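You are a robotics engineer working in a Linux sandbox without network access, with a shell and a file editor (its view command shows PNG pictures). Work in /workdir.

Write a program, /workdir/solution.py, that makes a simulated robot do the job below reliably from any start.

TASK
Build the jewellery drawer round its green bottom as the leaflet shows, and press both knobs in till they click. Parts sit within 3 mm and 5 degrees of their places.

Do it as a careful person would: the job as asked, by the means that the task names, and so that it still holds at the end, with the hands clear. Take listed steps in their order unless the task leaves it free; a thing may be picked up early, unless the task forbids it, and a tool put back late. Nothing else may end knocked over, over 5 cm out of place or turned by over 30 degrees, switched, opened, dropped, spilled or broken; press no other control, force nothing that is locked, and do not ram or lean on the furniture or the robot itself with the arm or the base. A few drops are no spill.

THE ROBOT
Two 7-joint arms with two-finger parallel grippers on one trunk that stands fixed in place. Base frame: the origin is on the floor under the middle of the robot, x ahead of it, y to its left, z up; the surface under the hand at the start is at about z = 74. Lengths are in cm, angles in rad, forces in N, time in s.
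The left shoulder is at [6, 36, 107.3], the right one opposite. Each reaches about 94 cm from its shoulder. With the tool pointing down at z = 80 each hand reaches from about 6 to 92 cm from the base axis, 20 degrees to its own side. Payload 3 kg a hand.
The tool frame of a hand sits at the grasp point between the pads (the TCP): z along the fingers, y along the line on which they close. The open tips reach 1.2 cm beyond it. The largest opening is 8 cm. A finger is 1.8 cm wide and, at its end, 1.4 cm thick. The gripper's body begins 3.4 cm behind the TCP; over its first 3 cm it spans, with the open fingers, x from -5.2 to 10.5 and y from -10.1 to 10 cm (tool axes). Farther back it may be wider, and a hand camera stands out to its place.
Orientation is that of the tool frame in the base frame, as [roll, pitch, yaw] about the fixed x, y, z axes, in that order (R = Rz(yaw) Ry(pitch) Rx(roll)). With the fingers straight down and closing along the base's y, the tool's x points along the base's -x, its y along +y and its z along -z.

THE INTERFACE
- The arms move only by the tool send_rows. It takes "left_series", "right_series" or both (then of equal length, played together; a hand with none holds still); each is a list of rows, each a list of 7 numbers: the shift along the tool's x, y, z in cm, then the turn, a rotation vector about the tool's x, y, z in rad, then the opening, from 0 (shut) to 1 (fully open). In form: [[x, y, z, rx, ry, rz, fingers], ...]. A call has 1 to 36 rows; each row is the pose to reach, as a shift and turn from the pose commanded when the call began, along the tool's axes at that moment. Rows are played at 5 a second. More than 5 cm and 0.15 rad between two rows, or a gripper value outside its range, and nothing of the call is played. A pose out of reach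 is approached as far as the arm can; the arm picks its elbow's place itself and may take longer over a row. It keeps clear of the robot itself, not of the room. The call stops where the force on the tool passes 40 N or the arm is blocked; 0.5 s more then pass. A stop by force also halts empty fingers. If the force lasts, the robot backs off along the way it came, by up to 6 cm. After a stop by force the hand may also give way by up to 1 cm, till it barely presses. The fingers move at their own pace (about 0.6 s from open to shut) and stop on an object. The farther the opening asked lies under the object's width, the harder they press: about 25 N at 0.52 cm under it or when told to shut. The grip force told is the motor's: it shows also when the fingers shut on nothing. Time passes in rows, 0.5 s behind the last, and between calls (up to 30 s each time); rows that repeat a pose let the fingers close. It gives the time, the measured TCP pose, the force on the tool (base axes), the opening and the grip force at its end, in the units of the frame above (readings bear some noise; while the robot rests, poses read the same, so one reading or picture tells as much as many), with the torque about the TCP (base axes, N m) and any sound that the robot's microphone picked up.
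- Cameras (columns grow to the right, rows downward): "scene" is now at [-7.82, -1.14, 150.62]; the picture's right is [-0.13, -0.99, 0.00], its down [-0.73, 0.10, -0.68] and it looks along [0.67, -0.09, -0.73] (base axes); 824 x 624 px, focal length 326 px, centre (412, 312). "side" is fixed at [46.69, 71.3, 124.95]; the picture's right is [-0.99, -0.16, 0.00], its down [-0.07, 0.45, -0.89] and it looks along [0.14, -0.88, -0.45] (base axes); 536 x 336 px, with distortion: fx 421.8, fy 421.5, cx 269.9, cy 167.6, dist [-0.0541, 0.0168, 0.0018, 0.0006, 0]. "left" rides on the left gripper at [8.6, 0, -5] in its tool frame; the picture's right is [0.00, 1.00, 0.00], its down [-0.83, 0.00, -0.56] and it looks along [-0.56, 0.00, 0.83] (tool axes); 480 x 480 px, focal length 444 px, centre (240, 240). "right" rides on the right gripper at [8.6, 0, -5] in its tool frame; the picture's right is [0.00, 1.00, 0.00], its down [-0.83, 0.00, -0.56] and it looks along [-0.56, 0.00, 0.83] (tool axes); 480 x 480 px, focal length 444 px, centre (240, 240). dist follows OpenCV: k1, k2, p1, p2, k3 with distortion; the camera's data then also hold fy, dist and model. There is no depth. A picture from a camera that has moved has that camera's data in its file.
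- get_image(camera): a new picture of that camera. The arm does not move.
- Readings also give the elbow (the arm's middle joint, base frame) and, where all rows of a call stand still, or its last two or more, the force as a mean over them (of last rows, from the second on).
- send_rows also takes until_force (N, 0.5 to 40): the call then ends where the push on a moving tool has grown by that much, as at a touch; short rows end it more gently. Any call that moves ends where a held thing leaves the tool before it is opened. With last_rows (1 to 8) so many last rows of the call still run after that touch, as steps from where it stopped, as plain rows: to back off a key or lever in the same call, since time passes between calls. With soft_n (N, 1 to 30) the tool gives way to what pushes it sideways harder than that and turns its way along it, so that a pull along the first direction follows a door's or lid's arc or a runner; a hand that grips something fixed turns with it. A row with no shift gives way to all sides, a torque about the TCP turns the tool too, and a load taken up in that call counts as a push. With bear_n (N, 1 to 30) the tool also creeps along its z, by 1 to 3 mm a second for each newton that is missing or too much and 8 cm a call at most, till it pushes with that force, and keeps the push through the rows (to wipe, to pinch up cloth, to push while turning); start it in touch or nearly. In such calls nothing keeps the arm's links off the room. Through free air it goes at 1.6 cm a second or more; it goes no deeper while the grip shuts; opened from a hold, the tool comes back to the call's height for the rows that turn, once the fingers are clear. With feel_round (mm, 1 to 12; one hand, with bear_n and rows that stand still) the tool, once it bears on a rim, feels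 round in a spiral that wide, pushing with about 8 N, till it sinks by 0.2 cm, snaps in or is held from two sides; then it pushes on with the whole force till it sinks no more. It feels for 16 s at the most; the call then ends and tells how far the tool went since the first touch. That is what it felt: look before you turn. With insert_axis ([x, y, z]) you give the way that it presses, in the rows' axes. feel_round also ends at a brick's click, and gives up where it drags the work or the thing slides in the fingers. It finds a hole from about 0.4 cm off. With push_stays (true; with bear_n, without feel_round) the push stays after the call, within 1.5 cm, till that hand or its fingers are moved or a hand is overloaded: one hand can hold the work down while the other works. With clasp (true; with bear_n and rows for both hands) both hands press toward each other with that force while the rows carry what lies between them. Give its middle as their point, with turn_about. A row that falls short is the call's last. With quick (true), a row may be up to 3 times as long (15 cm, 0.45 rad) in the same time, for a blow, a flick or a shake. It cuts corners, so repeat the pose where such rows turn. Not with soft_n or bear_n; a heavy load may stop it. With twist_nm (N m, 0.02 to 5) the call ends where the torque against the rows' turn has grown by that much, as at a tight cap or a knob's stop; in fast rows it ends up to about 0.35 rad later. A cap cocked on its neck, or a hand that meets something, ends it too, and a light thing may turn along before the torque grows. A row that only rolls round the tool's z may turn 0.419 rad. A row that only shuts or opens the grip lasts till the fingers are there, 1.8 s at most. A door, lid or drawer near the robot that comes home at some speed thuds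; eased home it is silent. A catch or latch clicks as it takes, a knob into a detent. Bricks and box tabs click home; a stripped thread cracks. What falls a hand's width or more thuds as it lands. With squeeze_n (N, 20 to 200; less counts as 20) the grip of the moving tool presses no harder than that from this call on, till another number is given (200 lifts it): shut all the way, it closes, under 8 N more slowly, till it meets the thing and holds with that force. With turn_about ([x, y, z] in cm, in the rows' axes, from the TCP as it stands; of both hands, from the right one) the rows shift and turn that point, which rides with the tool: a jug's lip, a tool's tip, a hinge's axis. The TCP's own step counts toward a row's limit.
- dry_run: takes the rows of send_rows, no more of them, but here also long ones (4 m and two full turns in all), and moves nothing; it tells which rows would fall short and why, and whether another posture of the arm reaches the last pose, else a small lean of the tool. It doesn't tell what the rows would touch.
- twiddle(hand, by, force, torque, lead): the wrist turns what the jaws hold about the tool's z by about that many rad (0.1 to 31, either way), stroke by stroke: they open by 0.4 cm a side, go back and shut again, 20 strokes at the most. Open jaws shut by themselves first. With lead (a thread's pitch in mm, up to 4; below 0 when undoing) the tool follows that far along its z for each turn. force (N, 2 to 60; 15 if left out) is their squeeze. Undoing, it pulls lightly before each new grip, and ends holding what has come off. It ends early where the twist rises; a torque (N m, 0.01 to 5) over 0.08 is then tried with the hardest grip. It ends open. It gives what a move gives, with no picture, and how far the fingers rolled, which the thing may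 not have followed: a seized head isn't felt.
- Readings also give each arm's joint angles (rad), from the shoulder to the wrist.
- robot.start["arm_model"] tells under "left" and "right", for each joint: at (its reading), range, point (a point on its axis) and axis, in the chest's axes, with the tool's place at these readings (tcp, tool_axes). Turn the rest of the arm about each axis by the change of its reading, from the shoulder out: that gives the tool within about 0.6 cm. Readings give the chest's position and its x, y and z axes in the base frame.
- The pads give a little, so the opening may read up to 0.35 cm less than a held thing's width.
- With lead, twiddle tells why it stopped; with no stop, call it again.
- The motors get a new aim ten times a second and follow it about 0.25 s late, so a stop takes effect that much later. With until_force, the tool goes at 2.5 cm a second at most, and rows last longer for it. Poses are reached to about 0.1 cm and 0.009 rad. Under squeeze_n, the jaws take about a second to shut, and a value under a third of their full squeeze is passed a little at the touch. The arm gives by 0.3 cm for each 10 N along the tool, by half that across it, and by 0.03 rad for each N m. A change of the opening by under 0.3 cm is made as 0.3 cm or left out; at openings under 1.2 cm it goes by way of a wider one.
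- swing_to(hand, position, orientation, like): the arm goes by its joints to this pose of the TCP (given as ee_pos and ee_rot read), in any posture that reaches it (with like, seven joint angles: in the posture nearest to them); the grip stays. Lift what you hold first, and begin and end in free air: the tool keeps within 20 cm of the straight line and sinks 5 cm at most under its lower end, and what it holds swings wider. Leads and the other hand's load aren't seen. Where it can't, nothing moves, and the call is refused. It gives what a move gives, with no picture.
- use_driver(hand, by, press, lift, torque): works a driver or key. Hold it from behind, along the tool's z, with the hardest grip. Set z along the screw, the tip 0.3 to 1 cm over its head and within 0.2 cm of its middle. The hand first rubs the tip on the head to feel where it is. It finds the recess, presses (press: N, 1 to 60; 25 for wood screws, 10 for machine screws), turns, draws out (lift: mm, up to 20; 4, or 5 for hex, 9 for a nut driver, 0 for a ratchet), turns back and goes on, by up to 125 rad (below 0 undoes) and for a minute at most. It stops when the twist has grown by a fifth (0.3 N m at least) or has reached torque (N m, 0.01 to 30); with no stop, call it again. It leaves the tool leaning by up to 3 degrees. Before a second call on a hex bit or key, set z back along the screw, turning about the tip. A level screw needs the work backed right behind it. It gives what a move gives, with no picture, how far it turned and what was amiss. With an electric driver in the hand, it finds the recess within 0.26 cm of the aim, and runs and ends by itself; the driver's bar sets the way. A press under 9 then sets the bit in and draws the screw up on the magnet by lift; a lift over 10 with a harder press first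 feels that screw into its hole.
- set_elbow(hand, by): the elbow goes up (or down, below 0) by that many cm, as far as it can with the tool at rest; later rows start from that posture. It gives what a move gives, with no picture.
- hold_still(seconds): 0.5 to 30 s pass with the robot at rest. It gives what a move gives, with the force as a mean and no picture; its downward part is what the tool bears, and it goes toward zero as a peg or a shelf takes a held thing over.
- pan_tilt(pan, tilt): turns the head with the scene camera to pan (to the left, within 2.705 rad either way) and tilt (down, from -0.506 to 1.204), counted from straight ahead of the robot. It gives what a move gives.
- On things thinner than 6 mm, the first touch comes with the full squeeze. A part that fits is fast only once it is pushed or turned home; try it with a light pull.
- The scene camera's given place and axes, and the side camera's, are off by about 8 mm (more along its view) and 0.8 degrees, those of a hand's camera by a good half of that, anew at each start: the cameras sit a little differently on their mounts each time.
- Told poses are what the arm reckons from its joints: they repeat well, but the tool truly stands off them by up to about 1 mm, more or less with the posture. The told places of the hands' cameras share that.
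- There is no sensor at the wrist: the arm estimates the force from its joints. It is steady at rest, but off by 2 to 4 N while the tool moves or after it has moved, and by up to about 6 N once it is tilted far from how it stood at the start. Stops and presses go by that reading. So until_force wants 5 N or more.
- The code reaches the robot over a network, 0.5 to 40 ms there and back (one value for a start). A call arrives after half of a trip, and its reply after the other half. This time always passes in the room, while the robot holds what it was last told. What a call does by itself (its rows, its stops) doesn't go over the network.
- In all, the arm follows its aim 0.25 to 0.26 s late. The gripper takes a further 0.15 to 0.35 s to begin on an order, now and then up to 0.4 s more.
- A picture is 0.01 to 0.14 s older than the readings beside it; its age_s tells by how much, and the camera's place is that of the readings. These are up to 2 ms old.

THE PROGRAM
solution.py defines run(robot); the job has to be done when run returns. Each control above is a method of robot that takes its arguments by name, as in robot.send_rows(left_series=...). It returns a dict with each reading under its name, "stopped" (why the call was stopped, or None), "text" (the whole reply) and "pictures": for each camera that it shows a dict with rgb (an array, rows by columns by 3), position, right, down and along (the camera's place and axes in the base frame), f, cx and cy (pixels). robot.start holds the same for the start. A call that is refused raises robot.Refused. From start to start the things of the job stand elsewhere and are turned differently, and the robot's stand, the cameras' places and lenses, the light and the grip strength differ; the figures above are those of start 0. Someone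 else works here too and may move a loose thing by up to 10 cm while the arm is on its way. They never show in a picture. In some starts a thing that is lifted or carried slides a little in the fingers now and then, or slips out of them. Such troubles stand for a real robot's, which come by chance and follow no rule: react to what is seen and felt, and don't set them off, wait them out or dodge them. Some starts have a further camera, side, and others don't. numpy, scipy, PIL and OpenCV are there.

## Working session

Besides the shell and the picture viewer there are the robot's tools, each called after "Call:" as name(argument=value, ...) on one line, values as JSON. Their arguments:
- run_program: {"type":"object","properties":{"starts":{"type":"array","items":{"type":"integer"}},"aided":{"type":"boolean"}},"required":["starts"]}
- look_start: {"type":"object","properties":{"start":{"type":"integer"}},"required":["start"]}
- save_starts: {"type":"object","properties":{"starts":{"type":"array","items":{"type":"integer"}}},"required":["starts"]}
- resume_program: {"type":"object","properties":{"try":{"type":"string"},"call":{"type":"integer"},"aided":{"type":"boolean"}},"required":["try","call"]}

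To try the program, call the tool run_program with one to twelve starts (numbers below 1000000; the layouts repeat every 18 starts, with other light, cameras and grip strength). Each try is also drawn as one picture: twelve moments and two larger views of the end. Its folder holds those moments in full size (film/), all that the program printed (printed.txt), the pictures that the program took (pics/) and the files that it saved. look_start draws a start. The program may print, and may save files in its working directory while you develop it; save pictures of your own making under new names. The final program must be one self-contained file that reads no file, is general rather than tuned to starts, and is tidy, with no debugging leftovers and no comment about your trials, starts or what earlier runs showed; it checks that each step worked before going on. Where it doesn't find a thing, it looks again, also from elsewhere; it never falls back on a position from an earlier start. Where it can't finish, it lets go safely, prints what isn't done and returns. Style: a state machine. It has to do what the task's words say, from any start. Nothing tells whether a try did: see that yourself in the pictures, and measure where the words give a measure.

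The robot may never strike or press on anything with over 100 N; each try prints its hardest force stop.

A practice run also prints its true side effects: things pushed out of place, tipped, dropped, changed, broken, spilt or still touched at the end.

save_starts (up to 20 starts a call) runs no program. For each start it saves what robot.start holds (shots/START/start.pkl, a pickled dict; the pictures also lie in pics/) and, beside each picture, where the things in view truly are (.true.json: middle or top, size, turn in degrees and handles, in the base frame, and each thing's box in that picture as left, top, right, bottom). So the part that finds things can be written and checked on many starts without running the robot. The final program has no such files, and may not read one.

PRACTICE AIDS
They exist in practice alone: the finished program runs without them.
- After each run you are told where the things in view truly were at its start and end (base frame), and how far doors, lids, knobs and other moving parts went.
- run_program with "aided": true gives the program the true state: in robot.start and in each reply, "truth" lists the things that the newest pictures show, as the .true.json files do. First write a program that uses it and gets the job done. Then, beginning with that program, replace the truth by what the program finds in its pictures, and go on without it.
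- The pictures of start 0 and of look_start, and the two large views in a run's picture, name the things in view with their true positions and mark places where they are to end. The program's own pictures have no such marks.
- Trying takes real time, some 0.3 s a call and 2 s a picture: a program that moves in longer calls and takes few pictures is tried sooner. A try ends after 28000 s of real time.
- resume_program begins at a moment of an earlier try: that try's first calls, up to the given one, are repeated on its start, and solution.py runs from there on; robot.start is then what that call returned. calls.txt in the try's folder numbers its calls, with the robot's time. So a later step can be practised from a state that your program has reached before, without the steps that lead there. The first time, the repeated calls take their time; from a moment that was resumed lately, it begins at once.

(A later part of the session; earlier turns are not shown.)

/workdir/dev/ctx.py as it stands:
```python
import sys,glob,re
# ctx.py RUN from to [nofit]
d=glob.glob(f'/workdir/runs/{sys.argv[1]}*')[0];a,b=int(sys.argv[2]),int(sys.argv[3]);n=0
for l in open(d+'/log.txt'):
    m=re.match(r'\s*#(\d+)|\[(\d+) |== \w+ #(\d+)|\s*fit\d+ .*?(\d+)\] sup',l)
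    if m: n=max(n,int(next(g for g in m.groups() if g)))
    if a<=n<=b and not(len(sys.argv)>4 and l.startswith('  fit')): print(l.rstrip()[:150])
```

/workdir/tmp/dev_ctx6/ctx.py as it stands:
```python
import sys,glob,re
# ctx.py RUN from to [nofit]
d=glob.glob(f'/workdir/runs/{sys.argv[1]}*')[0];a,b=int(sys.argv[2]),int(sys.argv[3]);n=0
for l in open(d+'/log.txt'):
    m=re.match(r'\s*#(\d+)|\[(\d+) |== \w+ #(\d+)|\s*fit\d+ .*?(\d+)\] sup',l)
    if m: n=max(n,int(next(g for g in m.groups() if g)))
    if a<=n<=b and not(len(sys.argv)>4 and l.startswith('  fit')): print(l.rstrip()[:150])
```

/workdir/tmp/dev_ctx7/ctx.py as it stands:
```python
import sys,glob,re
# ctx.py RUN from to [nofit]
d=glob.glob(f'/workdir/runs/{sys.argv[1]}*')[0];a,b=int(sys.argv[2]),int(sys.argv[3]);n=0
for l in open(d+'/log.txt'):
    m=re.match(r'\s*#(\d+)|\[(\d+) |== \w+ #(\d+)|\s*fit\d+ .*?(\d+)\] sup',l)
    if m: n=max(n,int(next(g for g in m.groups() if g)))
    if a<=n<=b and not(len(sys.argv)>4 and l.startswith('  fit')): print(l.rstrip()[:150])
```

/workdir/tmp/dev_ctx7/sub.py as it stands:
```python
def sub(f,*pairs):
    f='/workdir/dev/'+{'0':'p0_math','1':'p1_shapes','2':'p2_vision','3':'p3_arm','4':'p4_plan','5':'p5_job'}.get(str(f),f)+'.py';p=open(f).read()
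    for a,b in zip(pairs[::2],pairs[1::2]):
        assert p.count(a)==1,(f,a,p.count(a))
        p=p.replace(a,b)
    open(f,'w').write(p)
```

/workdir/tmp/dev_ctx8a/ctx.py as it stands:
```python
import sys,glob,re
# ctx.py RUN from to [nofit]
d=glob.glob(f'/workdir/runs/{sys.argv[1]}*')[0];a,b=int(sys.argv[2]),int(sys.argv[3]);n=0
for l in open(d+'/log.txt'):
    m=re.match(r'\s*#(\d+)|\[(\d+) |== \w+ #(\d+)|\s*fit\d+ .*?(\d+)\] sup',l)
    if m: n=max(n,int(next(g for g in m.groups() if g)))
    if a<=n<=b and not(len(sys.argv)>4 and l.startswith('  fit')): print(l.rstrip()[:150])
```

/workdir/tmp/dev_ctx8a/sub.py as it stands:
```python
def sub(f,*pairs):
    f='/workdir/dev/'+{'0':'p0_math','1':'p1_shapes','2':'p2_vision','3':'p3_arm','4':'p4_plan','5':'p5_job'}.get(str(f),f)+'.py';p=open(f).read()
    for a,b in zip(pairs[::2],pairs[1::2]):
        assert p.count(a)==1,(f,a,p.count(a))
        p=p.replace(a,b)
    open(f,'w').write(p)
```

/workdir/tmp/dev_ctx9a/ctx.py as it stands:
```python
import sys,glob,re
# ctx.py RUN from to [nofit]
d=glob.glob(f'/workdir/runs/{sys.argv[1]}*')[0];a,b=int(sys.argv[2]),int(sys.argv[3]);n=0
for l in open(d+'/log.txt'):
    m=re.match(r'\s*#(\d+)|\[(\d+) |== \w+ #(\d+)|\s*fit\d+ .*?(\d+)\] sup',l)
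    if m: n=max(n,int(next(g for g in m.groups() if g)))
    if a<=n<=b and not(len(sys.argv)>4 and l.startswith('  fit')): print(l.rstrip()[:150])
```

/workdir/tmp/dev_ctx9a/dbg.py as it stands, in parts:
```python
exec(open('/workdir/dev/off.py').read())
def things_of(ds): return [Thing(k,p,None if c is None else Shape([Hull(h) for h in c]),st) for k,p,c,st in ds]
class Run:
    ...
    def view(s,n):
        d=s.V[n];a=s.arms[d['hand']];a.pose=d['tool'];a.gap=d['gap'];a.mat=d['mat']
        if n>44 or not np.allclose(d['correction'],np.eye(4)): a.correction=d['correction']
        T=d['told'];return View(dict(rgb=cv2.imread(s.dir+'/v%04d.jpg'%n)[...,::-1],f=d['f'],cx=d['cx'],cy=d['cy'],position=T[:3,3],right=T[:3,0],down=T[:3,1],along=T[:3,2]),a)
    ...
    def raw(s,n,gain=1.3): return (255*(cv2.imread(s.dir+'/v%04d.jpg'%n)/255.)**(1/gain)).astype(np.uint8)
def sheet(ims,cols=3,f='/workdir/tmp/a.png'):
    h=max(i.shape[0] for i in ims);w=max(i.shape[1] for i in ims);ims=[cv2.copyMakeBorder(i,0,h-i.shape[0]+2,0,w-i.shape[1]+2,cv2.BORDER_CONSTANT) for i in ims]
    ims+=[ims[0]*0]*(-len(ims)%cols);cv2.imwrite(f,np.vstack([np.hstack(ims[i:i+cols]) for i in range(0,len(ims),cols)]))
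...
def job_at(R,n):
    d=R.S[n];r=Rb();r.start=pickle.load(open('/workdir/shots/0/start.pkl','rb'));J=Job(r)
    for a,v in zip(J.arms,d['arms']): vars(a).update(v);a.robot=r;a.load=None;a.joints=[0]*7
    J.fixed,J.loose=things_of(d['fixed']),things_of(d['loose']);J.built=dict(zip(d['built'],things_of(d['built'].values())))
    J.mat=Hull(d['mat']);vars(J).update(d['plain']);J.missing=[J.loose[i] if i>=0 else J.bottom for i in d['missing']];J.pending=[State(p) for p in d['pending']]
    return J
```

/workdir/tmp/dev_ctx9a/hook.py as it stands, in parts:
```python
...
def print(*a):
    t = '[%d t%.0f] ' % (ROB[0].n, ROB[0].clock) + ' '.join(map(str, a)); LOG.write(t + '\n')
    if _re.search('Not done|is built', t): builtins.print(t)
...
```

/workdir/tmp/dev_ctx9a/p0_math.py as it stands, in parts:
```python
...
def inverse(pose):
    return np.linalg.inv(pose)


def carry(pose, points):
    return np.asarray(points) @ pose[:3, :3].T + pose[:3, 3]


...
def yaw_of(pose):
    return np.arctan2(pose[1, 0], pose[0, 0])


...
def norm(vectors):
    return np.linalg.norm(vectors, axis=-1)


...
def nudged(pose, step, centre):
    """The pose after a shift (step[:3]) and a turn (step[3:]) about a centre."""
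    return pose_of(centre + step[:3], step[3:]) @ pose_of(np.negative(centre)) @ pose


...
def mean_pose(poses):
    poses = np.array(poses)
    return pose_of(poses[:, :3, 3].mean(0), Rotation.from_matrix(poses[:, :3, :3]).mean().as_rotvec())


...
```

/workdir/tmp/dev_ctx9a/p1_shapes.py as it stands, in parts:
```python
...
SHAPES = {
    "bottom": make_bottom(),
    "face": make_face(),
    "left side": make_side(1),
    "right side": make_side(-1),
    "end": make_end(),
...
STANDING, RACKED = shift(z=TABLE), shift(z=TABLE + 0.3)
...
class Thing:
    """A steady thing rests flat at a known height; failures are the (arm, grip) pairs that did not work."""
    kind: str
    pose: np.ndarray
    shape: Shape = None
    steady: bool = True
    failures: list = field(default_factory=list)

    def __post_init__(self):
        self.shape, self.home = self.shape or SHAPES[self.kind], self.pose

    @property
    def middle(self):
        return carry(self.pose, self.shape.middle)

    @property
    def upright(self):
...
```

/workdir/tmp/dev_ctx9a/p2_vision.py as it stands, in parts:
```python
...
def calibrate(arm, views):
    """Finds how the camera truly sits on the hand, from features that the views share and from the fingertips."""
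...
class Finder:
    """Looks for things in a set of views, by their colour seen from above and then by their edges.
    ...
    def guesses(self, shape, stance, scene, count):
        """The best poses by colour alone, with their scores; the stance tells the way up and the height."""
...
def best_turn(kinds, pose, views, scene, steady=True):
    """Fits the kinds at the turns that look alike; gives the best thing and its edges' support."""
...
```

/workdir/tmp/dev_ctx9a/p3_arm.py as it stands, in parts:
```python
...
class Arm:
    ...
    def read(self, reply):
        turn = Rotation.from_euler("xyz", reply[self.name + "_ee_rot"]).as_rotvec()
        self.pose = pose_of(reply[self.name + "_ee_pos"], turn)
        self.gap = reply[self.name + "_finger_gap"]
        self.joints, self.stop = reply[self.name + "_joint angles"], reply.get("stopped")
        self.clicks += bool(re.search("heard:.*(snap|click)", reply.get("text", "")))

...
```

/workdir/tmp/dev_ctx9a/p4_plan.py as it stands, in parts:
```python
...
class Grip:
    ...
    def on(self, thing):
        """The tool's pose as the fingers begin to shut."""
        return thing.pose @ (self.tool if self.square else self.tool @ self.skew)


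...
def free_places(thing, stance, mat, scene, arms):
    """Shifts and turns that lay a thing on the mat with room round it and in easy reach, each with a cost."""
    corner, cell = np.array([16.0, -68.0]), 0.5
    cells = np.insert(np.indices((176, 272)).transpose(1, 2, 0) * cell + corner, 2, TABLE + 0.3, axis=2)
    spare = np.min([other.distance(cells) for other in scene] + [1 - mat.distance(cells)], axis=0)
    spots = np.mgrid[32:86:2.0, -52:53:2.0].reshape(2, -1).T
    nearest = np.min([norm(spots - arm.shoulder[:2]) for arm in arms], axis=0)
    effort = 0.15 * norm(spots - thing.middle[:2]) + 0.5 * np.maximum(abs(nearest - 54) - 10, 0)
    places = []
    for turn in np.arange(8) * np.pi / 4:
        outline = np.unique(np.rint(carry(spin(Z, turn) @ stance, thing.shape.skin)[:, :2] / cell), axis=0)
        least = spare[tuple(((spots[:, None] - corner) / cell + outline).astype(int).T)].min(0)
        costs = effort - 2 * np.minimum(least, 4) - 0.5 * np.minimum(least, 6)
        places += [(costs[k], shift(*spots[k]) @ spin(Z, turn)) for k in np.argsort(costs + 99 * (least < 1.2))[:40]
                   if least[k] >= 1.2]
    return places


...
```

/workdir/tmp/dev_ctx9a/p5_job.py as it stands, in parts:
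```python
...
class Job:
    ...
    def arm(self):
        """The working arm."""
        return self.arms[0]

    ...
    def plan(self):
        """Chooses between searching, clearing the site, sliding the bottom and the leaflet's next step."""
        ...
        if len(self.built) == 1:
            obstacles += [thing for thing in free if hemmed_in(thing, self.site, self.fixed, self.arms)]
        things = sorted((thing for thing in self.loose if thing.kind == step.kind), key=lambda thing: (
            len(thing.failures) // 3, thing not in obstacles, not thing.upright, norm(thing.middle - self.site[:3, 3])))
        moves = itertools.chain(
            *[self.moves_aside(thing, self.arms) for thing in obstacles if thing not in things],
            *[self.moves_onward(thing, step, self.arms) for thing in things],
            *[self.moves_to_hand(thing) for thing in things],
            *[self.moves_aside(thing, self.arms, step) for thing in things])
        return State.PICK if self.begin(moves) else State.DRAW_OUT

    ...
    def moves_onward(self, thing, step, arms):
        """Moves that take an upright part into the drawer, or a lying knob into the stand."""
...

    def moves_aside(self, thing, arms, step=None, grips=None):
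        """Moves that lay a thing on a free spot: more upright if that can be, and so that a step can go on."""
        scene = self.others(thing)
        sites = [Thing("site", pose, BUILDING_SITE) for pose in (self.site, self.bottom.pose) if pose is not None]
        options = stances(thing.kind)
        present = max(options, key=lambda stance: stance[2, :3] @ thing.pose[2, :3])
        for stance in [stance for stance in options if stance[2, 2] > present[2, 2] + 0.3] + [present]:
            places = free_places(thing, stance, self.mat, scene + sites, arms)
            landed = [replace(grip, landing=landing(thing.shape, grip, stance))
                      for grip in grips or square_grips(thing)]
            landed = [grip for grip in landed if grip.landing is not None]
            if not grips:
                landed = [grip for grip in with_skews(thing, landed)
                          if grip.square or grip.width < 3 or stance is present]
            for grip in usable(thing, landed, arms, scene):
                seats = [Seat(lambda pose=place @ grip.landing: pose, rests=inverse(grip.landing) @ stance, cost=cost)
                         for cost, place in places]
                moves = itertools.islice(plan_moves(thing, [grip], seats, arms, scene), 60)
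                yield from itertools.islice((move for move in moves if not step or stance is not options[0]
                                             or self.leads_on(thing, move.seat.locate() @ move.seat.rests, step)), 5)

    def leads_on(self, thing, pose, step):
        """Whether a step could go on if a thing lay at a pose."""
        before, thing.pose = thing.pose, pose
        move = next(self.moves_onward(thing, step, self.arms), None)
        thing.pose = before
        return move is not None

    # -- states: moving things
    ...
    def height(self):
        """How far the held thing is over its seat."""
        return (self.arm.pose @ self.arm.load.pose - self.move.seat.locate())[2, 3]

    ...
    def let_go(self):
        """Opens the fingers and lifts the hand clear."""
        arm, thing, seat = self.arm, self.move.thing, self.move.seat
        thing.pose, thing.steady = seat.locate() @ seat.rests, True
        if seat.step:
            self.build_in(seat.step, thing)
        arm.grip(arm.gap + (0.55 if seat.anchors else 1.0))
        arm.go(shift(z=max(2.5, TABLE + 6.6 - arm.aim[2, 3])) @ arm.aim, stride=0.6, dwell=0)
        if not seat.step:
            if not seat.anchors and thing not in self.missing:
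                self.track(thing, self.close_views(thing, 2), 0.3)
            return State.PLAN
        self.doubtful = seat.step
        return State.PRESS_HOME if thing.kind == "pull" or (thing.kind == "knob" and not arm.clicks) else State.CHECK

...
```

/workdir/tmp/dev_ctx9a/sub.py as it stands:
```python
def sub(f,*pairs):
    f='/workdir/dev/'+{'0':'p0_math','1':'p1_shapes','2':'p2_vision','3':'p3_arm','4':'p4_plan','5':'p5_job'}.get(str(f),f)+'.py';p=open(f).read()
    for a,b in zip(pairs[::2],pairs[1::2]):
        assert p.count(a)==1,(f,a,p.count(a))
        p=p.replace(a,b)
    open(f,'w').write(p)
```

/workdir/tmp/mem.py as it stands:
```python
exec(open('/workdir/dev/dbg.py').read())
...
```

```bash
cd /workdir && cat dev/p2_vision.py
```

```text
# ----------------------------------------------------------------------------------------- vision

TIP = np.array([0.9, 0, 1.03])  # between the fingertips, on the camera's side
HUES = np.array([[1, -1, 0], [0, -1, 1], [1 / 3] * 3], np.float32).T


def likeness(hues, low, high):
    """How well hues keep within their ranges, from 0 to 1."""
    beyond = np.maximum(np.maximum(low - hues, hues - high), 0) / np.float32([0.05, 0.03, 0.08])
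    return np.exp(-0.5 * (beyond * beyond).sum(-1))


def sample(image, pixels):
    """The image's values at an array of pixel positions."""
    flat = np.asarray(pixels, np.float32).reshape(-1, 2)
    padded = np.vstack([flat, np.zeros((-len(flat) % 1024, 2), np.float32)]).reshape(-1, 1024, 2)
    values = cv2.remap(image, padded, None, cv2.INTER_LINEAR, borderMode=cv2.BORDER_REPLICATE)
    return values.reshape(-1, *image.shape[2:])[:len(flat)].reshape(*pixels.shape[:-1], *image.shape[2:])


class View:
    """A picture of a hand camera, with the place that it was taken from."""

    def __init__(self, picture, arm):
        self.arm, self.tool, self.told = arm, arm.pose, told_pose(picture)
        self.rgb = np.ascontiguousarray(picture["rgb"], np.uint8)
        self.focal = picture["f"]
        self.centre = np.array([picture["cx"], picture["cy"]]) - 0.5
        self.fingers = Thing("fingers", arm.pose, Shape(make_fingers(arm.gap)))
        self.load = self.fingers

    @property
    def camera(self):
        return self.told @ self.arm.correction

    def smooth(self):
        return cv2.GaussianBlur(self.rgb.astype(np.float32), (0, 0), 0.7)

    def project(self, points):
        """Pixel positions and depths of points."""
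        local = carry(inverse(self.camera), points)
        depth = np.maximum(local[..., 2], 1e-3)
        return self.centre + self.focal * local[..., :2] / depth[..., None], depth

    def shows(self, pixels, margin=3):
        return ((pixels > margin) & (pixels < np.array(self.rgb.shape[1::-1]) - 1 - margin)).all(-1)

    def beside(self, things):
        """Mask of the pixels that some things leave free."""
        mask = np.ones(self.rgb.shape[:2], np.uint8)
        for thing in things:
            for solid in thing.shape.solids:
                pixels, depth = self.project(carry(thing.pose, solid.corners))
                if depth.min() > 0.5:
                    cv2.fillConvexPoly(mask, cv2.convexHull(pixels.astype(np.int32)), 0)
        return mask

    def clear(self):
        """Mask of the pixels that lie well away from the fingers."""
        return cv2.erode(self.beside([self.fingers]), np.ones((25, 25), np.uint8))

    def mat(self):
        """The logarithm of the mat's colour; as it was last seen, if too little of the mat shows here."""
        colours = np.log(self.smooth + 4)
        red, green, blue = colours.transpose(2, 0, 1)
        mat = (green - red > 0.14) & (blue - red > 0.14) & (green - blue < 0.12) & (self.clear > 0)
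        if mat.sum() > 8000:
            self.arm.mat = np.median(colours[mat], axis=0)
        return self.arm.mat.astype(np.float32)

    def hues(self, colours):
        """Redness, blueness and brightness of colours, as logarithms relative to the mat."""
        return (np.log(colours + 4) - self.mat) @ HUES

    def likeness(self, colour):
        """How well each pixel fits a colour."""
        low, high = np.array(COLOURS[colour], np.float32).T
        return np.maximum(likeness(self.hues(self.smooth), low, high), (self.smooth[..., 1] > 238) & (high[2] > 1))

    def outline(self, things, scene):
        """The edge points of things that show here: rows of point, tangent, tints and a silhouette flag."""
        eye = self.camera[:3, 3]
        found = []
        for thing in things:
            edges = thing.shape.edges @ thing.pose[:3, :3].T
            point, tangent, first, second, bevel1, bevel2 = edges.transpose(1, 0, 2)
            point = point + thing.pose[:3, 3]
            sight = unit(eye - point)
            front1, front2 = (first * sight).sum(1), (second * sight).sum(1)
            rim = (front1 > 0) != (front2 > 0)
            crease = (front1 > 0) & (front2 > 0) & ((first * second).sum(1) < 0.8)
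            share = np.where(rim, (front1 > 0) == (front1 + front2 > 0), 0.5)[:, None]
            inset = point - share * bevel1 - (1 - share) * bevel2
            keep = (rim | crease) & self.shows(self.project(point)[0]) & (abs((tangent * sight).sum(1)) < 0.97)
            tangent = tangent * np.copysign(1, (np.cross(sight, tangent) * (first + second)).sum(1))[:, None]
            found.append(np.c_[point, inset, tangent, thing.shape.tints, rim][keep])
        found = np.vstack(found)
        for other in {*things, *scene, self.fingers, self.load}:
            back = inverse(other.pose)
            found = found[~other.shape.hides(carry(back, found[:, :3]), carry(back, eye))]
        return found[:, 3:]

    def motion(self, trace):
        """Where edge points show, the way across their edges, and how their shifts move them that way."""
        pixels, depth = self.project(trace[:, :3])
        across = unit(self.project(trace[:, :3] + 0.01 * trace[:, 3:6])[0] - pixels)[:, ::-1] * [1, -1]
        local = np.c_[across, -(across * (pixels - self.centre)).sum(1) / self.focal]
        return pixels, across, (local * (self.focal / depth)[:, None]) @ self.camera[:3, :3].T

    def strokes(self, things, scene):
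        """Where the edge points of things show and which way they run, as rows that are near if they look alike."""
        pixels, across, _ = self.motion(self.outline(things, scene))
        return np.c_[pixels, 6 * (across[:, 0] ** 2 - across[:, 1] ** 2), 12 * across.prod(1)]

    def profiles(self, trace, radius):
        """From -radius to radius pixels across edge points: slope, contrast and how well the colour suits."""
        pixels, across, _ = self.motion(trace)
        grid = (pixels[:, None, None] + across[:, None, None] * np.arange(-radius - 3, radius + 4)[:, None, None]
                + (across[:, ::-1] * [1, -1])[:, None, None] * np.array([-2.0, 0.0, 2.0])[:, None])
        colours = sample(self.smooth, grid).mean(2)
        slope = norm(colours[:, 4:-2] - colours[:, 2:-4])
        suits = likeness(self.hues(colours), trace[:, None, 6:9], trace[:, None, 9:12])
        suits = np.maximum(suits, (colours.max(2) > 245) & (trace[:, 11:12] > 1))
        suits = np.minimum(suits[:, :-6], np.maximum(suits[:, 6:], trace[:, 12:]))
        return slope, slope / (20 + norm(colours[:, 3:-3])), 0.2 + 0.8 * suits


def freedom(shifts, turns, axes=np.eye(4)):
    """The spread of a pose as six twists, the two loosest shifts first.

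    shifts and turns are standard deviations along and about the x, y and z of the given axes.
    """
    twists = np.kron(np.eye(2), axes[:3, :3]) * np.r_[shifts, turns]
    return twists[:, [*np.argsort(shifts)[::-1], 3, 4, 5]]


def resting(place, yaw, height=0.06):
    """The freedom of a thing that stands on a level surface."""
    return freedom((place, place, min(height, 0.9 * place)), (1e-5, 1e-5, yaw))


class Fit:
    """Moves a rigid group of things till its edges lie on those in the views.

    support is the share of the edges that are seen where they should be; weakest is that share
    among the edges that pin down the least certain of the loose shifts; doubt is the greatest
    share of missing edges among those that pin down one.
    """

    CONTRAST = 0.05

    def __init__(self, things, views, spread, scene=()):
        self.things, self.views, self.spread, self.scene = things, views, spread, scene
        self.start = [thing.pose for thing in things]
        self.centre = np.mean([thing.middle for thing in things], axis=0)
        self.support = self.weakest = self.doubt = 0.0
        self.set(np.zeros(6))
        if self.count >= 12:
            self.set(self.search())
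            for width in (2.5, 1.6, 1.2, 1.0):
                self.set(self.refine(width), trace=False)

    def set(self, amounts, trace=True):
        before = self.things[0].pose
        self.amounts, self.step = amounts, self.spread @ amounts
        for thing, start in zip(self.things, self.start):
            thing.pose = nudged(start, self.step, self.centre)
        if trace:
            traces = [(view, view.outline(self.things, self.scene)) for view in self.views]
            self.traces = [pair for pair in traces if len(pair[1])]
            self.count = sum(len(trace) for _, trace in traces)
        else:
            step = self.things[0].pose @ inverse(before)
            for _, trace in self.traces:
                trace[:, :3], trace[:, 3:6] = carry(step, trace[:, :3]), trace[:, 3:6] @ step[:3, :3].T

    def gradient(self, view, trace):
        """How many pixels each edge point moves for each freedom, and for each cm across its edge."""
        motion = view.motion(trace)[2]
        return np.c_[motion, np.cross(trace[:, :3] - self.centre - self.step[:3], motion)] @ self.spread, norm(motion)

    def search(self):
        """Tries a grid over the two loose shifts and that other freedom which moves the edges most."""
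        traces = [(view, trace[::max(1, self.count // 500)]) for view, trace in self.traces]
        slopes = np.vstack([self.gradient(view, trace)[0] for view, trace in traces])
        ranges = 2.5 * np.percentile(abs(slopes), 95, axis=0)
        loose = [0, 1, 2 + ranges[2:].argmax()]
        slopes, ranges = slopes[:, loose], ranges[loose]
        steps = np.clip(np.ceil(ranges / 1.5), 1, 9).astype(int)
        radius = int(min(2.5 * abs(slopes).sum(1).max() + 4, 120))
        _, contrast, suits = np.hstack([view.profiles(trace, radius) for view, trace in traces])
        peaks = suits * (contrast >= ndimage.maximum_filter1d(contrast, 3)) * contrast / (contrast + 2 * self.CONTRAST)
        blur = max(1.2, 0.5 * (ranges / steps).max())
        reach = np.arange(-int(2.5 * blur), int(2.5 * blur) + 1)
        merit = np.max([np.roll(peaks, k, 1) * np.exp(-0.5 * (k / blur) ** 2) for k in reach], axis=0)
        grid = np.array(list(itertools.product(*[np.linspace(-2.5, 2.5, 2 * n + 1) for n in steps])))
        columns = np.clip(np.rint(grid @ slopes.T).astype(int) + radius, 0, 2 * radius)
        scores = merit[np.arange(len(merit)), columns].mean(1) - 0.002 * (grid ** 2).sum(1)
        return grid[scores.argmax()] @ np.eye(6)[loose]

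    def refine(self, width):
        """One robust least-squares step on the edges that lie within some widths."""
        if not self.traces:
            return self.amounts
        gradient, pixels = map(np.concatenate, zip(*[self.gradient(view, trace) for view, trace in self.traces]))
        slope, contrast, suits = np.hstack([view.profiles(trace, 10) for view, trace in self.traces])
        scale = np.minimum(width * np.maximum(pixels / 30, 1.0), 4.0)
        peak = (slope[:, 1:-1] >= slope[:, :-2]) & (slope[:, 1:-1] > slope[:, 2:])
        nearness = np.exp(-0.5 * (np.arange(-9, 10) / scale[:, None]) ** 2)
        rows, best = np.arange(len(slope)), 1 + (peak * np.sqrt(contrast * suits)[:, 1:-1] * nearness).argmax(1)
        before, top, after = (slope[rows, best + k] for k in (-1, 0, 1))
        offset = best - 10 + np.clip(0.5 * (after - before) / np.maximum(2 * top - before - after, 1e-6), -1, 1)
        strength = contrast[rows, best] ** 2 / (contrast[rows, best] ** 2 + self.CONTRAST ** 2)
        hit = suits[rows, best] * strength * np.exp(-0.5 * (offset / scale) ** 2)
        weighted = gradient.T * hit / (6 * (0.4 ** 2 + (0.012 * pixels) ** 2))
        shifts = gradient[:, :2] / pixels[:, None] / norm(self.spread[:, :2].T)
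        self.support = hit.mean()
        self.weakest = eigvalsh(shifts.T * hit @ shifts, shifts.T @ shifts + 0.2 * np.eye(2))[0]
        self.doubt = eigvalsh(shifts.T * (1 - hit) @ shifts, shifts.T @ shifts + 0.2 * np.eye(2))[1]
        return self.amounts + np.linalg.solve(np.eye(6) + weighted @ gradient, weighted @ offset - self.amounts)

    def pixels_from(self, pose):
        """How far the edges have moved in the first picture, at the most, since the first thing had a pose."""
        view, trace = self.traces[0]
        pixels, across, _ = view.motion(trace)
        before = view.project(carry(pose @ inverse(self.things[0].pose), trace[:, :3]))[0]
        return abs(((pixels - before) * across).sum(1)).max()

    def ground(self):
        """Puts the things back at the height that they are known to have."""
        for thing in self.things:
            thing.pose = shift(z=-self.step[2]) @ thing.pose
        return self

    def undo(self):
        for thing, start in zip(self.things, self.start):
            thing.pose = start


def refit(thing, views, scene, reach, lengthwise=0.0):
    """Measures a thing that lies within about the reach of its pose, or some more along its length."""
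    size = thing.shape.size
    length = thing.pose[:3, size.argmax()]
    axes, turn = spin(Z, np.arctan2(length[1], length[0])), min(2.5 * reach / size.max(), 0.2)
    along = max(reach, lengthwise * norm(length[:2]))
    if thing.steady:
        spread = freedom((along, reach, min(0.09, 0.9 * reach)), (1e-5, 1e-5, turn), axes)
        return Fit([thing], views, spread, scene).ground()
    roll, less = min(1.5 * reach / np.median(size), 0.2), 0.3 * reach
    for shifts, turns in (((along, reach, less), (0.3 * roll, 0.3 * turn, turn)),
                          ((0.9 * less, less, reach), (roll, 0.3 * turn, 0.3 * turn)),
                          ((less, 0.9 * less, reach), (0.3 * turn, turn, 0.3 * turn)),
                          ((less, less, 0.9 * less), (0.3 * roll, 0.3 * turn, 0.3 * turn))):
        fit = Fit([thing], views, freedom(shifts, turns, axes), scene)
    return fit


def shared_features(views):
    """Rows of two views' numbers and the rays along which their cameras see the same feature."""
    sift, matcher = cv2.SIFT_create(nfeatures=900, contrastThreshold=0.015), cv2.BFMatcher()
    features = []
    for view in views:
        spots, marks = sift.detectAndCompute(cv2.cvtColor(view.rgb, cv2.COLOR_RGB2GRAY), view.clear)
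        pixels = np.array([spot.pt for spot in spots]).reshape(-1, 2) - 0.25
        features.append((np.c_[(pixels - view.centre) / view.focal, np.ones(len(spots))], marks))
    pairs = []
    for i, j in itertools.combinations(range(len(views)), 2):
        if min(len(features[i][0]), len(features[j][0])) > 2:
            pairs += [(i, j, *features[i][0][best.queryIdx], *features[j][0][best.trainIdx])
                      for best, next_best in matcher.knnMatch(features[i][1], features[j][1], k=2)
                      if best.distance < 0.72 * next_best.distance]
    return np.array(pairs)


def fingertip_ray(views):
    """The ray along which a camera sees the point between its fingertips, or None if they are not made out."""
    view = copy.copy(views[0])
    view.smooth = np.mean([other.smooth for other in views], axis=0)
    half = view.arm.gap / 2
    plates = [box((0.87, TIP[0]), (s * (half + 0.93), s * (half + 1.43)), (-0.55, TIP[2])) for s in (-1, 1)]
    tips = view.fingers = view.load = Thing("fingertips", view.tool, Shape(plates, colour="white"))
    fit = Fit([tips], [view], freedom((0.3, 0.35, 0.1), (1e-5, 1e-5, 0.002), view.camera))
    return unit(carry(inverse(view.camera) @ tips.pose, TIP)) if fit.support > 0.4 else None


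def calibrate(arm, views):
    """Finds how the camera truly sits on the hand, from features that the views share and from the fingertips."""
    pairs = shared_features(views)
    if len(pairs) < 60:
        raise Trouble(f"the {arm.name} camera shows too little to be calibrated")
    first, second = pairs[:, :2].astype(int).T
    told, focal = np.array([view.told for view in views]), views[0].focal

    def misses(values, scale, tip_ray):
        correction = pose_of(values[:3], values[3:] / 50)
        cameras = told @ correction
        ray1 = np.einsum("nij,nj->ni", cameras[first, :3, :3], pairs[:, 2:5])
        ray2 = np.einsum("nij,nj->ni", cameras[second, :3, :3], pairs[:, 5:8])
        base = unit(cameras[first, :3, 3] - cameras[second, :3, 3])
        plane1, plane2 = np.cross(base, ray1), np.cross(base, ray2)
        miss = focal * (plane1 * ray2).sum(1) / np.hypot(norm(plane1), norm(plane2))
        tip_miss = [] if tip_ray is None else unit(carry(inverse(arm.mount @ correction), TIP)) - tip_ray
        return np.r_[miss / np.hypot(miss, scale), 0.3 * values, np.multiply(tip_miss, 2 * focal)]

    values = np.zeros(6)
    for anchored in (False, True, True):
        tip_ray = fingertip_ray(views) if anchored else None
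        for scale in (10, 4, 1.5, 0.8):
            values = least_squares(misses, values, args=(scale, tip_ray)).x
        arm.correction = pose_of(values[:3], values[3:] / 50)


class Finder:
    """Looks for things in a set of views, by their colour seen from above and then by their edges.

    Colours and edges that known things account for count for less.
    """

    CORNER, CELL, CELLS = np.array([20.0, -68.0]), 0.25, (368, 544)

    def __init__(self, views, area=None, known=()):
        self.views, self.known = views, known
        self.colour, self.likenesses, self.layers = None, [], {}
        self.area = self.find_mat() if area is None else area

    def layer(self, colour, height):
        """A map of how much a level plane shows a colour, averaged over the views."""
        if colour != self.colour:
            alike = [thing for thing in self.known
                     if thing.kind == "leaflet" or (thing.shape.colour == colour and thing.kind in SHAPES)]
            shares = (view.likeness(colour) * (0.4 + 0.6 * view.beside(alike)) for view in self.views)
            self.likenesses = [np.uint8(255 * np.dstack([share * view.clear, view.clear]))
                               for view, share in zip(self.views, shares)]
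            self.colour, self.layers = colour, {}
        height = round(height * 3) / 3
        if height not in self.layers:
            cells = np.indices(self.CELLS).transpose(1, 2, 0) * self.CELL + self.CORNER
            points = np.dstack([cells, np.full(self.CELLS, height)]).astype(np.float32)
            total = np.zeros((*self.CELLS, 2), np.float32)
            for view, likeness in zip(self.views, self.likenesses):
                pixels = view.project(points)[0].astype(np.float32)
                steepness = unit(view.camera[:3, 3] - points)[..., 2:]
                total += cv2.remap(likeness, pixels, None, cv2.INTER_LINEAR) * steepness ** 4
            self.layers[height] = total[..., 0] / np.maximum(total[..., 1], 0.05 * 255)
        return self.layers[height]

    def find_mat(self):
        """The region that the work mat covers."""
        labels, count = ndimage.label(ndimage.binary_opening(self.layer("mat", TABLE) > 0.6, iterations=3))
        if not count:
            raise Trouble("the work mat is not in sight")
        cells = np.argwhere(labels == 1 + np.bincount(labels.ravel())[1:].argmax())
        return region(cv2.boxPoints(cv2.minAreaRect(np.float32(cells * self.CELL + self.CORNER))))

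    def guesses(self, shape, stance, scene, count):
        """The best poses by colour alone, with their scores; the stance tells the way up and the height."""
        tops, rings, centre = top_view(shape, stance)
        level = np.median(tops[:, 2])
        pitch = 1 if np.ptp(tops[:, :2], axis=0).min() < 3 else 2
        seeds = cv2.blur(self.layer(shape.colour, level), (3, 3)) > 0.25
        cells = np.argwhere(seeds[::pitch, ::pitch]) * pitch
        places = np.c_[cells * self.CELL + self.CORNER, np.full(len(cells), level - 0.15)]
        free = self.area.distance(places) < (3.5 if shape.size.max() < 30 else -10)
        for thing in scene:
            free &= thing.distance(places) > 0
        cells, places = cells[free], places[free]
        yaws = np.arange(0, 2 * np.pi, np.clip(0.3 / norm(tops[:, :2]).max(), 0.025, 0.3))
        scores = np.zeros((len(yaws), len(cells)), np.float32)
        for points, weight in ((tops, 1 / len(tops)), (rings, -1 / len(rings))):
            for x, y, z in points:
                layer = np.pad(self.layer(shape.colour, z), 100)
                offsets = complex(x, y) * np.exp(1j * yaws) / self.CELL + (100 + 100j)
                flat = np.rint(offsets.real).astype(int) * layer.shape[1] + np.rint(offsets.imag).astype(int)
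                scores += weight * layer.ravel()[flat[:, None] + cells @ [layer.shape[1], 1]]
        best, guesses = scores.max(0), []
        while len(guesses) < count and best.max(initial=0) > 0.15:
            k = best.argmax()
            pose = shift(*places[k, :2]) @ spin(Z, yaws[scores[:, k].argmax()]) @ shift(*-centre) @ stance
            guesses.append((best[k], pose))
            best[shape.distance(carry(inverse(pose), places)) < 0.6] = 0
        return guesses

    def find(self, kinds, stance, scene):
        """The best match for any of the kinds, which share one outline, and how sure it is."""
        best, merit = None, 0
        for score, pose in self.guesses(SHAPES[kinds[0]], stance, scene, 3):
            if score > merit:
                under = [*carry(pose, SHAPES[kinds[0]].middle)[:2], TABLE + 0.25]
                if any(other.kind == "bottom" and other.distance(under) < 0 for other in scene):
                    pose = shift(z=0.5) @ pose
                thing, support = best_turn(kinds, pose, self.views, scene)
                if score * support > merit and all(thing.overlap(other) < 0.3 for other in scene):
                    best, merit = thing, score * support
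        return best, merit

    def sightings(self, kind):
        """Poses at which a kind's colour shows, in any stance and also on top of things; the best first."""
        shape, scene, found = SHAPES[kind], self.known, []
        for stance, height in itertools.product(stances(kind), (0, 1.3, 3, 5)):
            found += [(score, pose) for score, pose in self.guesses(shape, shift(z=height) @ stance, scene, 3)
                      if surface(carry(pose, shape.skin), scene).max() > TABLE + height - 0.9]
        return [pose for _, pose in sorted(found, key=lambda pair: -pair[0])]

    def known_edges(self):
        things = [thing for thing in self.known if thing.kind in SHAPES]
        return [cKDTree(view.strokes(things, self.known)) for view in self.views]

    def novelty(self, thing):
        """The share of a thing's edges that do not fall on those of known things."""
        gaps = [tree.query(view.strokes([thing], self.known))[0] for view, tree in zip(self.views, self.known_edges)]
        return np.mean(np.concatenate([[0], *gaps]) > 5)

    def match(self, kind, poses, berths):
        """The best match and its edges' support: right in one of the berths, or let down from one of the poses."""
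        shape, scene, matches = SHAPES[kind], self.known, []
        for pose in poses:
            rest = settled(shape, pose, scene)
            floor = surface(carry(pose, [shape.centroid]), scene)[0]
            flat = shift(z=floor - carry(pose, shape.corners)[:, 2].min()) @ pose
            matches.append(best_turn([kind], flat, self.views, scene, floor < TABLE + 0.6))
            if max(apart(rest, flat)) > 0.1:
                matches.append(best_turn([kind], rest, self.views, scene, False))
        matches = [(thing, support * min(0.25 + self.novelty(thing), 1)) for thing, support in matches]
        for thing in (Thing(kind, berth) for berth in berths):
            matches.append((thing, refit(thing, self.views, scene, 0.15).support + 0.05))
        matches = [pair for pair in matches if all(pair[0].overlap(other) < 0.45 for other in scene)]
        return max(matches, key=lambda pair: pair[1] - 0.05 * (not pair[0].steady), default=(None, 0.0))


def top_view(shape, stance):
    """Points on a shape's coloured top and in a ring round it, about their centre; that centre."""
    solids = [solid.moved(stance) for solid in shape.painted]
    corners = np.vstack([solid.corners[:, :2] for solid in solids])
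    low, high = corners.min(0), corners.max(0)
    grid = np.mgrid[low[0] - 1:high[0] + 1:0.11, low[1] - 1:high[1] + 1:0.11].reshape(2, -1).T
    spans = [solid.span(np.c_[grid, np.zeros(len(grid))], Z) for solid in solids]
    heights = np.max([np.where(leave > enter, leave, 0) for enter, leave in spans], axis=0)
    tops = np.c_[grid, heights][heights > 0]
    gaps, nearest = cKDTree(tops[:, :2]).query(grid, distance_upper_bound=0.7)
    around = (gaps > 0.3) & (gaps < 0.7)
    centre, chooser, chosen = (low + high) / 2, np.random.default_rng(0), []
    rings = np.c_[grid[around], tops[nearest[around], 2]]
    for points in (tops, rings[shape.distance(carry(inverse(stance), rings)) > 0]):
        points = points - [*centre, 0]
        odds = 0.1 + (norm(points[:, :2]) / norm(points[:, :2]).max()) ** 8
        chosen.append(chooser.choice(points, 70, p=odds / odds.sum()))
    return *chosen, centre


def best_turn(kinds, pose, views, scene, steady=True):
    """Fits the kinds at the turns that look alike; gives the best thing and its edges' support."""
    upright = pose[2, 2] > 0.8
    turns = 9 if kinds[0] == ("pull" if upright else "knob") else 1 if upright and kinds[0] in LIKE_TURNED else 2
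    fits = []
    for kind, k in itertools.product(kinds, range(turns)):
        shape = SHAPES[kind]
        normal = pose[:3, np.abs(pose[2, :3]).argmax()]
        axis = Z if steady else normal * np.sign(normal[2])
        start = nudged(pose, np.r_[0, 0, 0, 2 * np.pi * k / turns * axis], carry(pose, shape.middle))
        thing = Thing(kind, start, steady=steady)
        fits.append(refit(thing, views, scene, 0.2 if steady else 0.3, shape.size.max() / 40))
    best = max(fits, key=lambda fit: fit.support)
    return best.things[0], best.support
```

```bash
cd /workdir && export OMP_NUM_THREADS=1 OPENBLAS_NUM_THREADS=1 && cat > tmp/e.py <<'E'
import sys; sys.path.insert(0,'/workdir/dev')
from sub import sub
sub(1,'''    """A steady thing rests flat at a known height; failures are the (arm, grip) pairs that did not work."""
''','''    """A steady thing rests flat at a known height.

    failures are the (arm, grip) pairs that did not work on it, stopovers the spots where it has been put down.
    """
''','''    failures: list = field(default_factory=list)
''','''    failures: list = field(default_factory=list)
    stopovers: list = field(default_factory=list)
''')
sub(4,'''    places = []
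    for turn in np.arange(8)''','''    effort += sum(6 * (norm(spots - spot) < 3) for spot in thing.stopovers)
    places = []
    for turn in np.arange(8)''')
sub(5,'''            *[self.moves_aside(thing, self.arms, step) for thing in things])
''','''            *[self.moves_aside(thing, self.arms, error) for error in (0.7, 0.1) for thing in things])
''','''    def moves_aside(self, thing, arms, step=None, grips=None):
        """Moves that lay a thing on a free spot: more upright if that can be, and so that a step can go on."""
''','''    def moves_aside(self, thing, arms, error=None, grips=None):
        """Moves that lay a thing on a free spot, more upright if that can be.

        With an error, the spot has to suit the next step even if the thing comes to lie that far off it.
        """
''','''                yield from itertools.islice((move for move in moves if not step or stance is not options[0]
                                             or self.leads_on(thing, move.seat.locate() @ move.seat.rests, step)), 5)

    def leads_on(self, thing, pose, step):
        """Whether a step could go on if a thing lay at a pose."""
        before, thing.pose = thing.pose, pose
        move = next(self.moves_onward(thing, step, self.arms), None)
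        thing.pose = before
        return move is not None
''','''                yield from itertools.islice((move for move in moves if not error or stance is not options[0]
                                             or self.leads_on(thing, move.seat.locate() @ move.seat.rests, error)), 5)

    def leads_on(self, thing, pose, error):
        """Whether the next step could go on if a thing lay at a pose, give or take an error."""
        before, middle = thing.pose, carry(pose, thing.shape.middle)
        for x, y, turn in ((1, 0, 0.1), (-1, 0, -0.1), (0, 1, -0.1), (0, -1, 0.1)):
            thing.pose = nudged(pose, error * np.r_[x, y, 0, turn * Z], middle)
            move = next(self.moves_onward(thing, self.step, self.arms), None)
            if move is None:
                break
        thing.pose = before
        return move is not None
''','''            if not seat.anchors and thing not in self.missing:
''','''            if not seat.anchors and thing not in self.missing:
                thing.stopovers.append(thing.middle[:2])
''')
E
python3 tmp/e.py; cat tmp/mc.py
cat > tmp/q78.py <<'E'
exec(open('/workdir/dev/dbg.py').read())
R=Run('026_start78')
for n in (636,688,712):
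    J=job_at(R,n);t=time.time()
    J.untwist=lambda:None
    print(J.plan(),time.time()-t);m=J.move
    print(m.arm.name,m.thing.kind,m.thing.middle.round(1),'->',(m.seat.locate()@m.seat.rests).round(2)[:3])
E
python3 tmp/q78.py
```

```text
exec(open('/workdir/tmp/t6.py').read().split("if __name__")[0]);exec(open('/workdir/dev/dbg.py').read().split('\n',1)[1])
def first_job(s):
    if s<37: return mkjob(s)
    R=Run('018_start%d'%s);J=job_at(R,46);J.travel=lambda *a:None;return J
_sim=sim
def sim(J):
    L=[]
    for k in range(4):
        n=J.rounds.total();L+=_sim(J)
        if not J.step or (L and L[-1].startswith(('TROUBLE','GAVE'))): break
    return L
if 'mc' in sys.argv[0]:
 rng=np.random.default_rng(int(sys.argv[1]))
 for it in range(int(sys.argv[2])):
    s=rng.choice([0,19,20,22,24,25,28,29,31,33,39,41,44,45]);J=first_job(s);b=J.bottom;p0=b.pose
    for k in range(200):
        a=rng.uniform(0,6.3);r=rng.uniform(4,10);b.pose=nudged(p0,np.r_[r*np.cos(a),r*np.sin(a),0,0,0,rng.uniform(-.25,.25)],p0[:3,3])
        if room(wire(b.shape.solids,.5)@b.pose[:3,:3].T+b.pose[:3,3],J.others(b))>0.05: break
    else: continue
    t=time.time();d=(b.pose-p0)[:2,3];L=sim(J)
    print(s,d.round(),'%.0fs'%(time.time()-t),*[l for l in L if '*' in l or len(l)>12 or 'GAVE' in l],'' if not J.step else 'FAILED',flush=True)
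State.PICK 1.1403250694274902
right knob [ 78.  -17.3  74.7] -> [[ -0.02   0.71   0.71  66.99]
 [  0.02   0.71  -0.71 -24.99]
 [ -1.     0.    -0.02  74.69]]
State.PICK 0.9146661758422852
right knob [ 68.  -26.2  74.7] -> [[ -0.02   0.71   0.71  66.99]
 [  0.02   0.71  -0.71 -24.99]
 [ -1.     0.    -0.02  74.69]]
State.PICK 0.9126865863800049
right knob [ 68.1 -26.3  74.7] -> [[ -0.02   0.71   0.71  66.99]
 [  0.02   0.71  -0.71 -24.99]
 [ -1.     0.    -0.02  74.69]]
```

```bash
cd /workdir && export OMP_NUM_THREADS=1 OPENBLAS_NUM_THREADS=1 && cat tmp/mem.py; python3 dev/ctx.py 026_start74 0 50 | cut -c1-200 | grep -v "^  #" | head -40
```

```text
exec(open('/workdir/dev/dbg.py').read())
import resource,time
rss('import')
R=Run(sys.argv[1]);J=job_at(R,min(R.S));rss('load')
views=[R.view(n) for n in sorted(R.V)[:20]];rss('views')
for a in R.arms.values():
    own=[v for v in views if v.arm is a];a.mount=mean_pose([inverse(v.tool)@v.told for v in own]);calibrate(a,own);rss('cal')
F=Finder(views);rss('finder')
old=[(t.kind,t.middle) for t in J.loose]
J.take_stock(F);rss('stock');print(len(F.layers))
print(max(min(norm(t.middle-m) for k,m in old if k==t.kind) for t in J.loose))
F=Finder(views,F.area,J.scene[:-2]);F.sightings('knob');rss('sight');F.sightings('face');rss('sight');print(len(F.layers))
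== survey #0
[46 t60] survey: a leaflet is not in sight
== survey #46
```

```bash
cd /workdir && export OMP_NUM_THREADS=1 OPENBLAS_NUM_THREADS=1 && cat > tmp/q74.py <<'E'
exec(open('/workdir/dev/dbg.py').read())
R=Run('026_start74')
ks=sorted(R.V)
for grp in (ks[:20],ks[20:40]):
    views=[R.view(n) for n in grp]
    for a in R.arms.values():
        a.correction=np.eye(4)
        own=[v for v in views if v.arm is a];a.mount=mean_pose([inverse(v.tool)@v.told for v in own]);calibrate(a,own)
    F=Finder(views)
    for sc,p in F.guesses(SHAPES['leaflet'],STANDING,[],3):
        th,su=best_turn(['leaflet'],p,views,[])
        print(round(float(sc),3),round(su,3),th.pose[:3,3].round(1),round(yaw_of(th.pose),3))
sheet([cv2.resize(R.raw(n,1.0),(320,320)) for n in ks[:20]],5)
print([t for t in R.V[ks[2]].get('truth',[]) if 'leaf' in str(t)][:1])
E
python3 tmp/q74.py
```

```text
0.539 0.358 [92.1 -6.8 74. ] -1.696
0.539 0.301 [91.5 -6.8 74. ] -1.721
0.504 0.235 [91.  -6.9 74. ] -1.729
0.711 0.774 [92.6 -7.3 74. ] -1.657
0.684 0.437 [92.4 -7.4 74. ] -1.634
0.639 0.34 [92.4 -6.8 74. ] -1.695
[]
```

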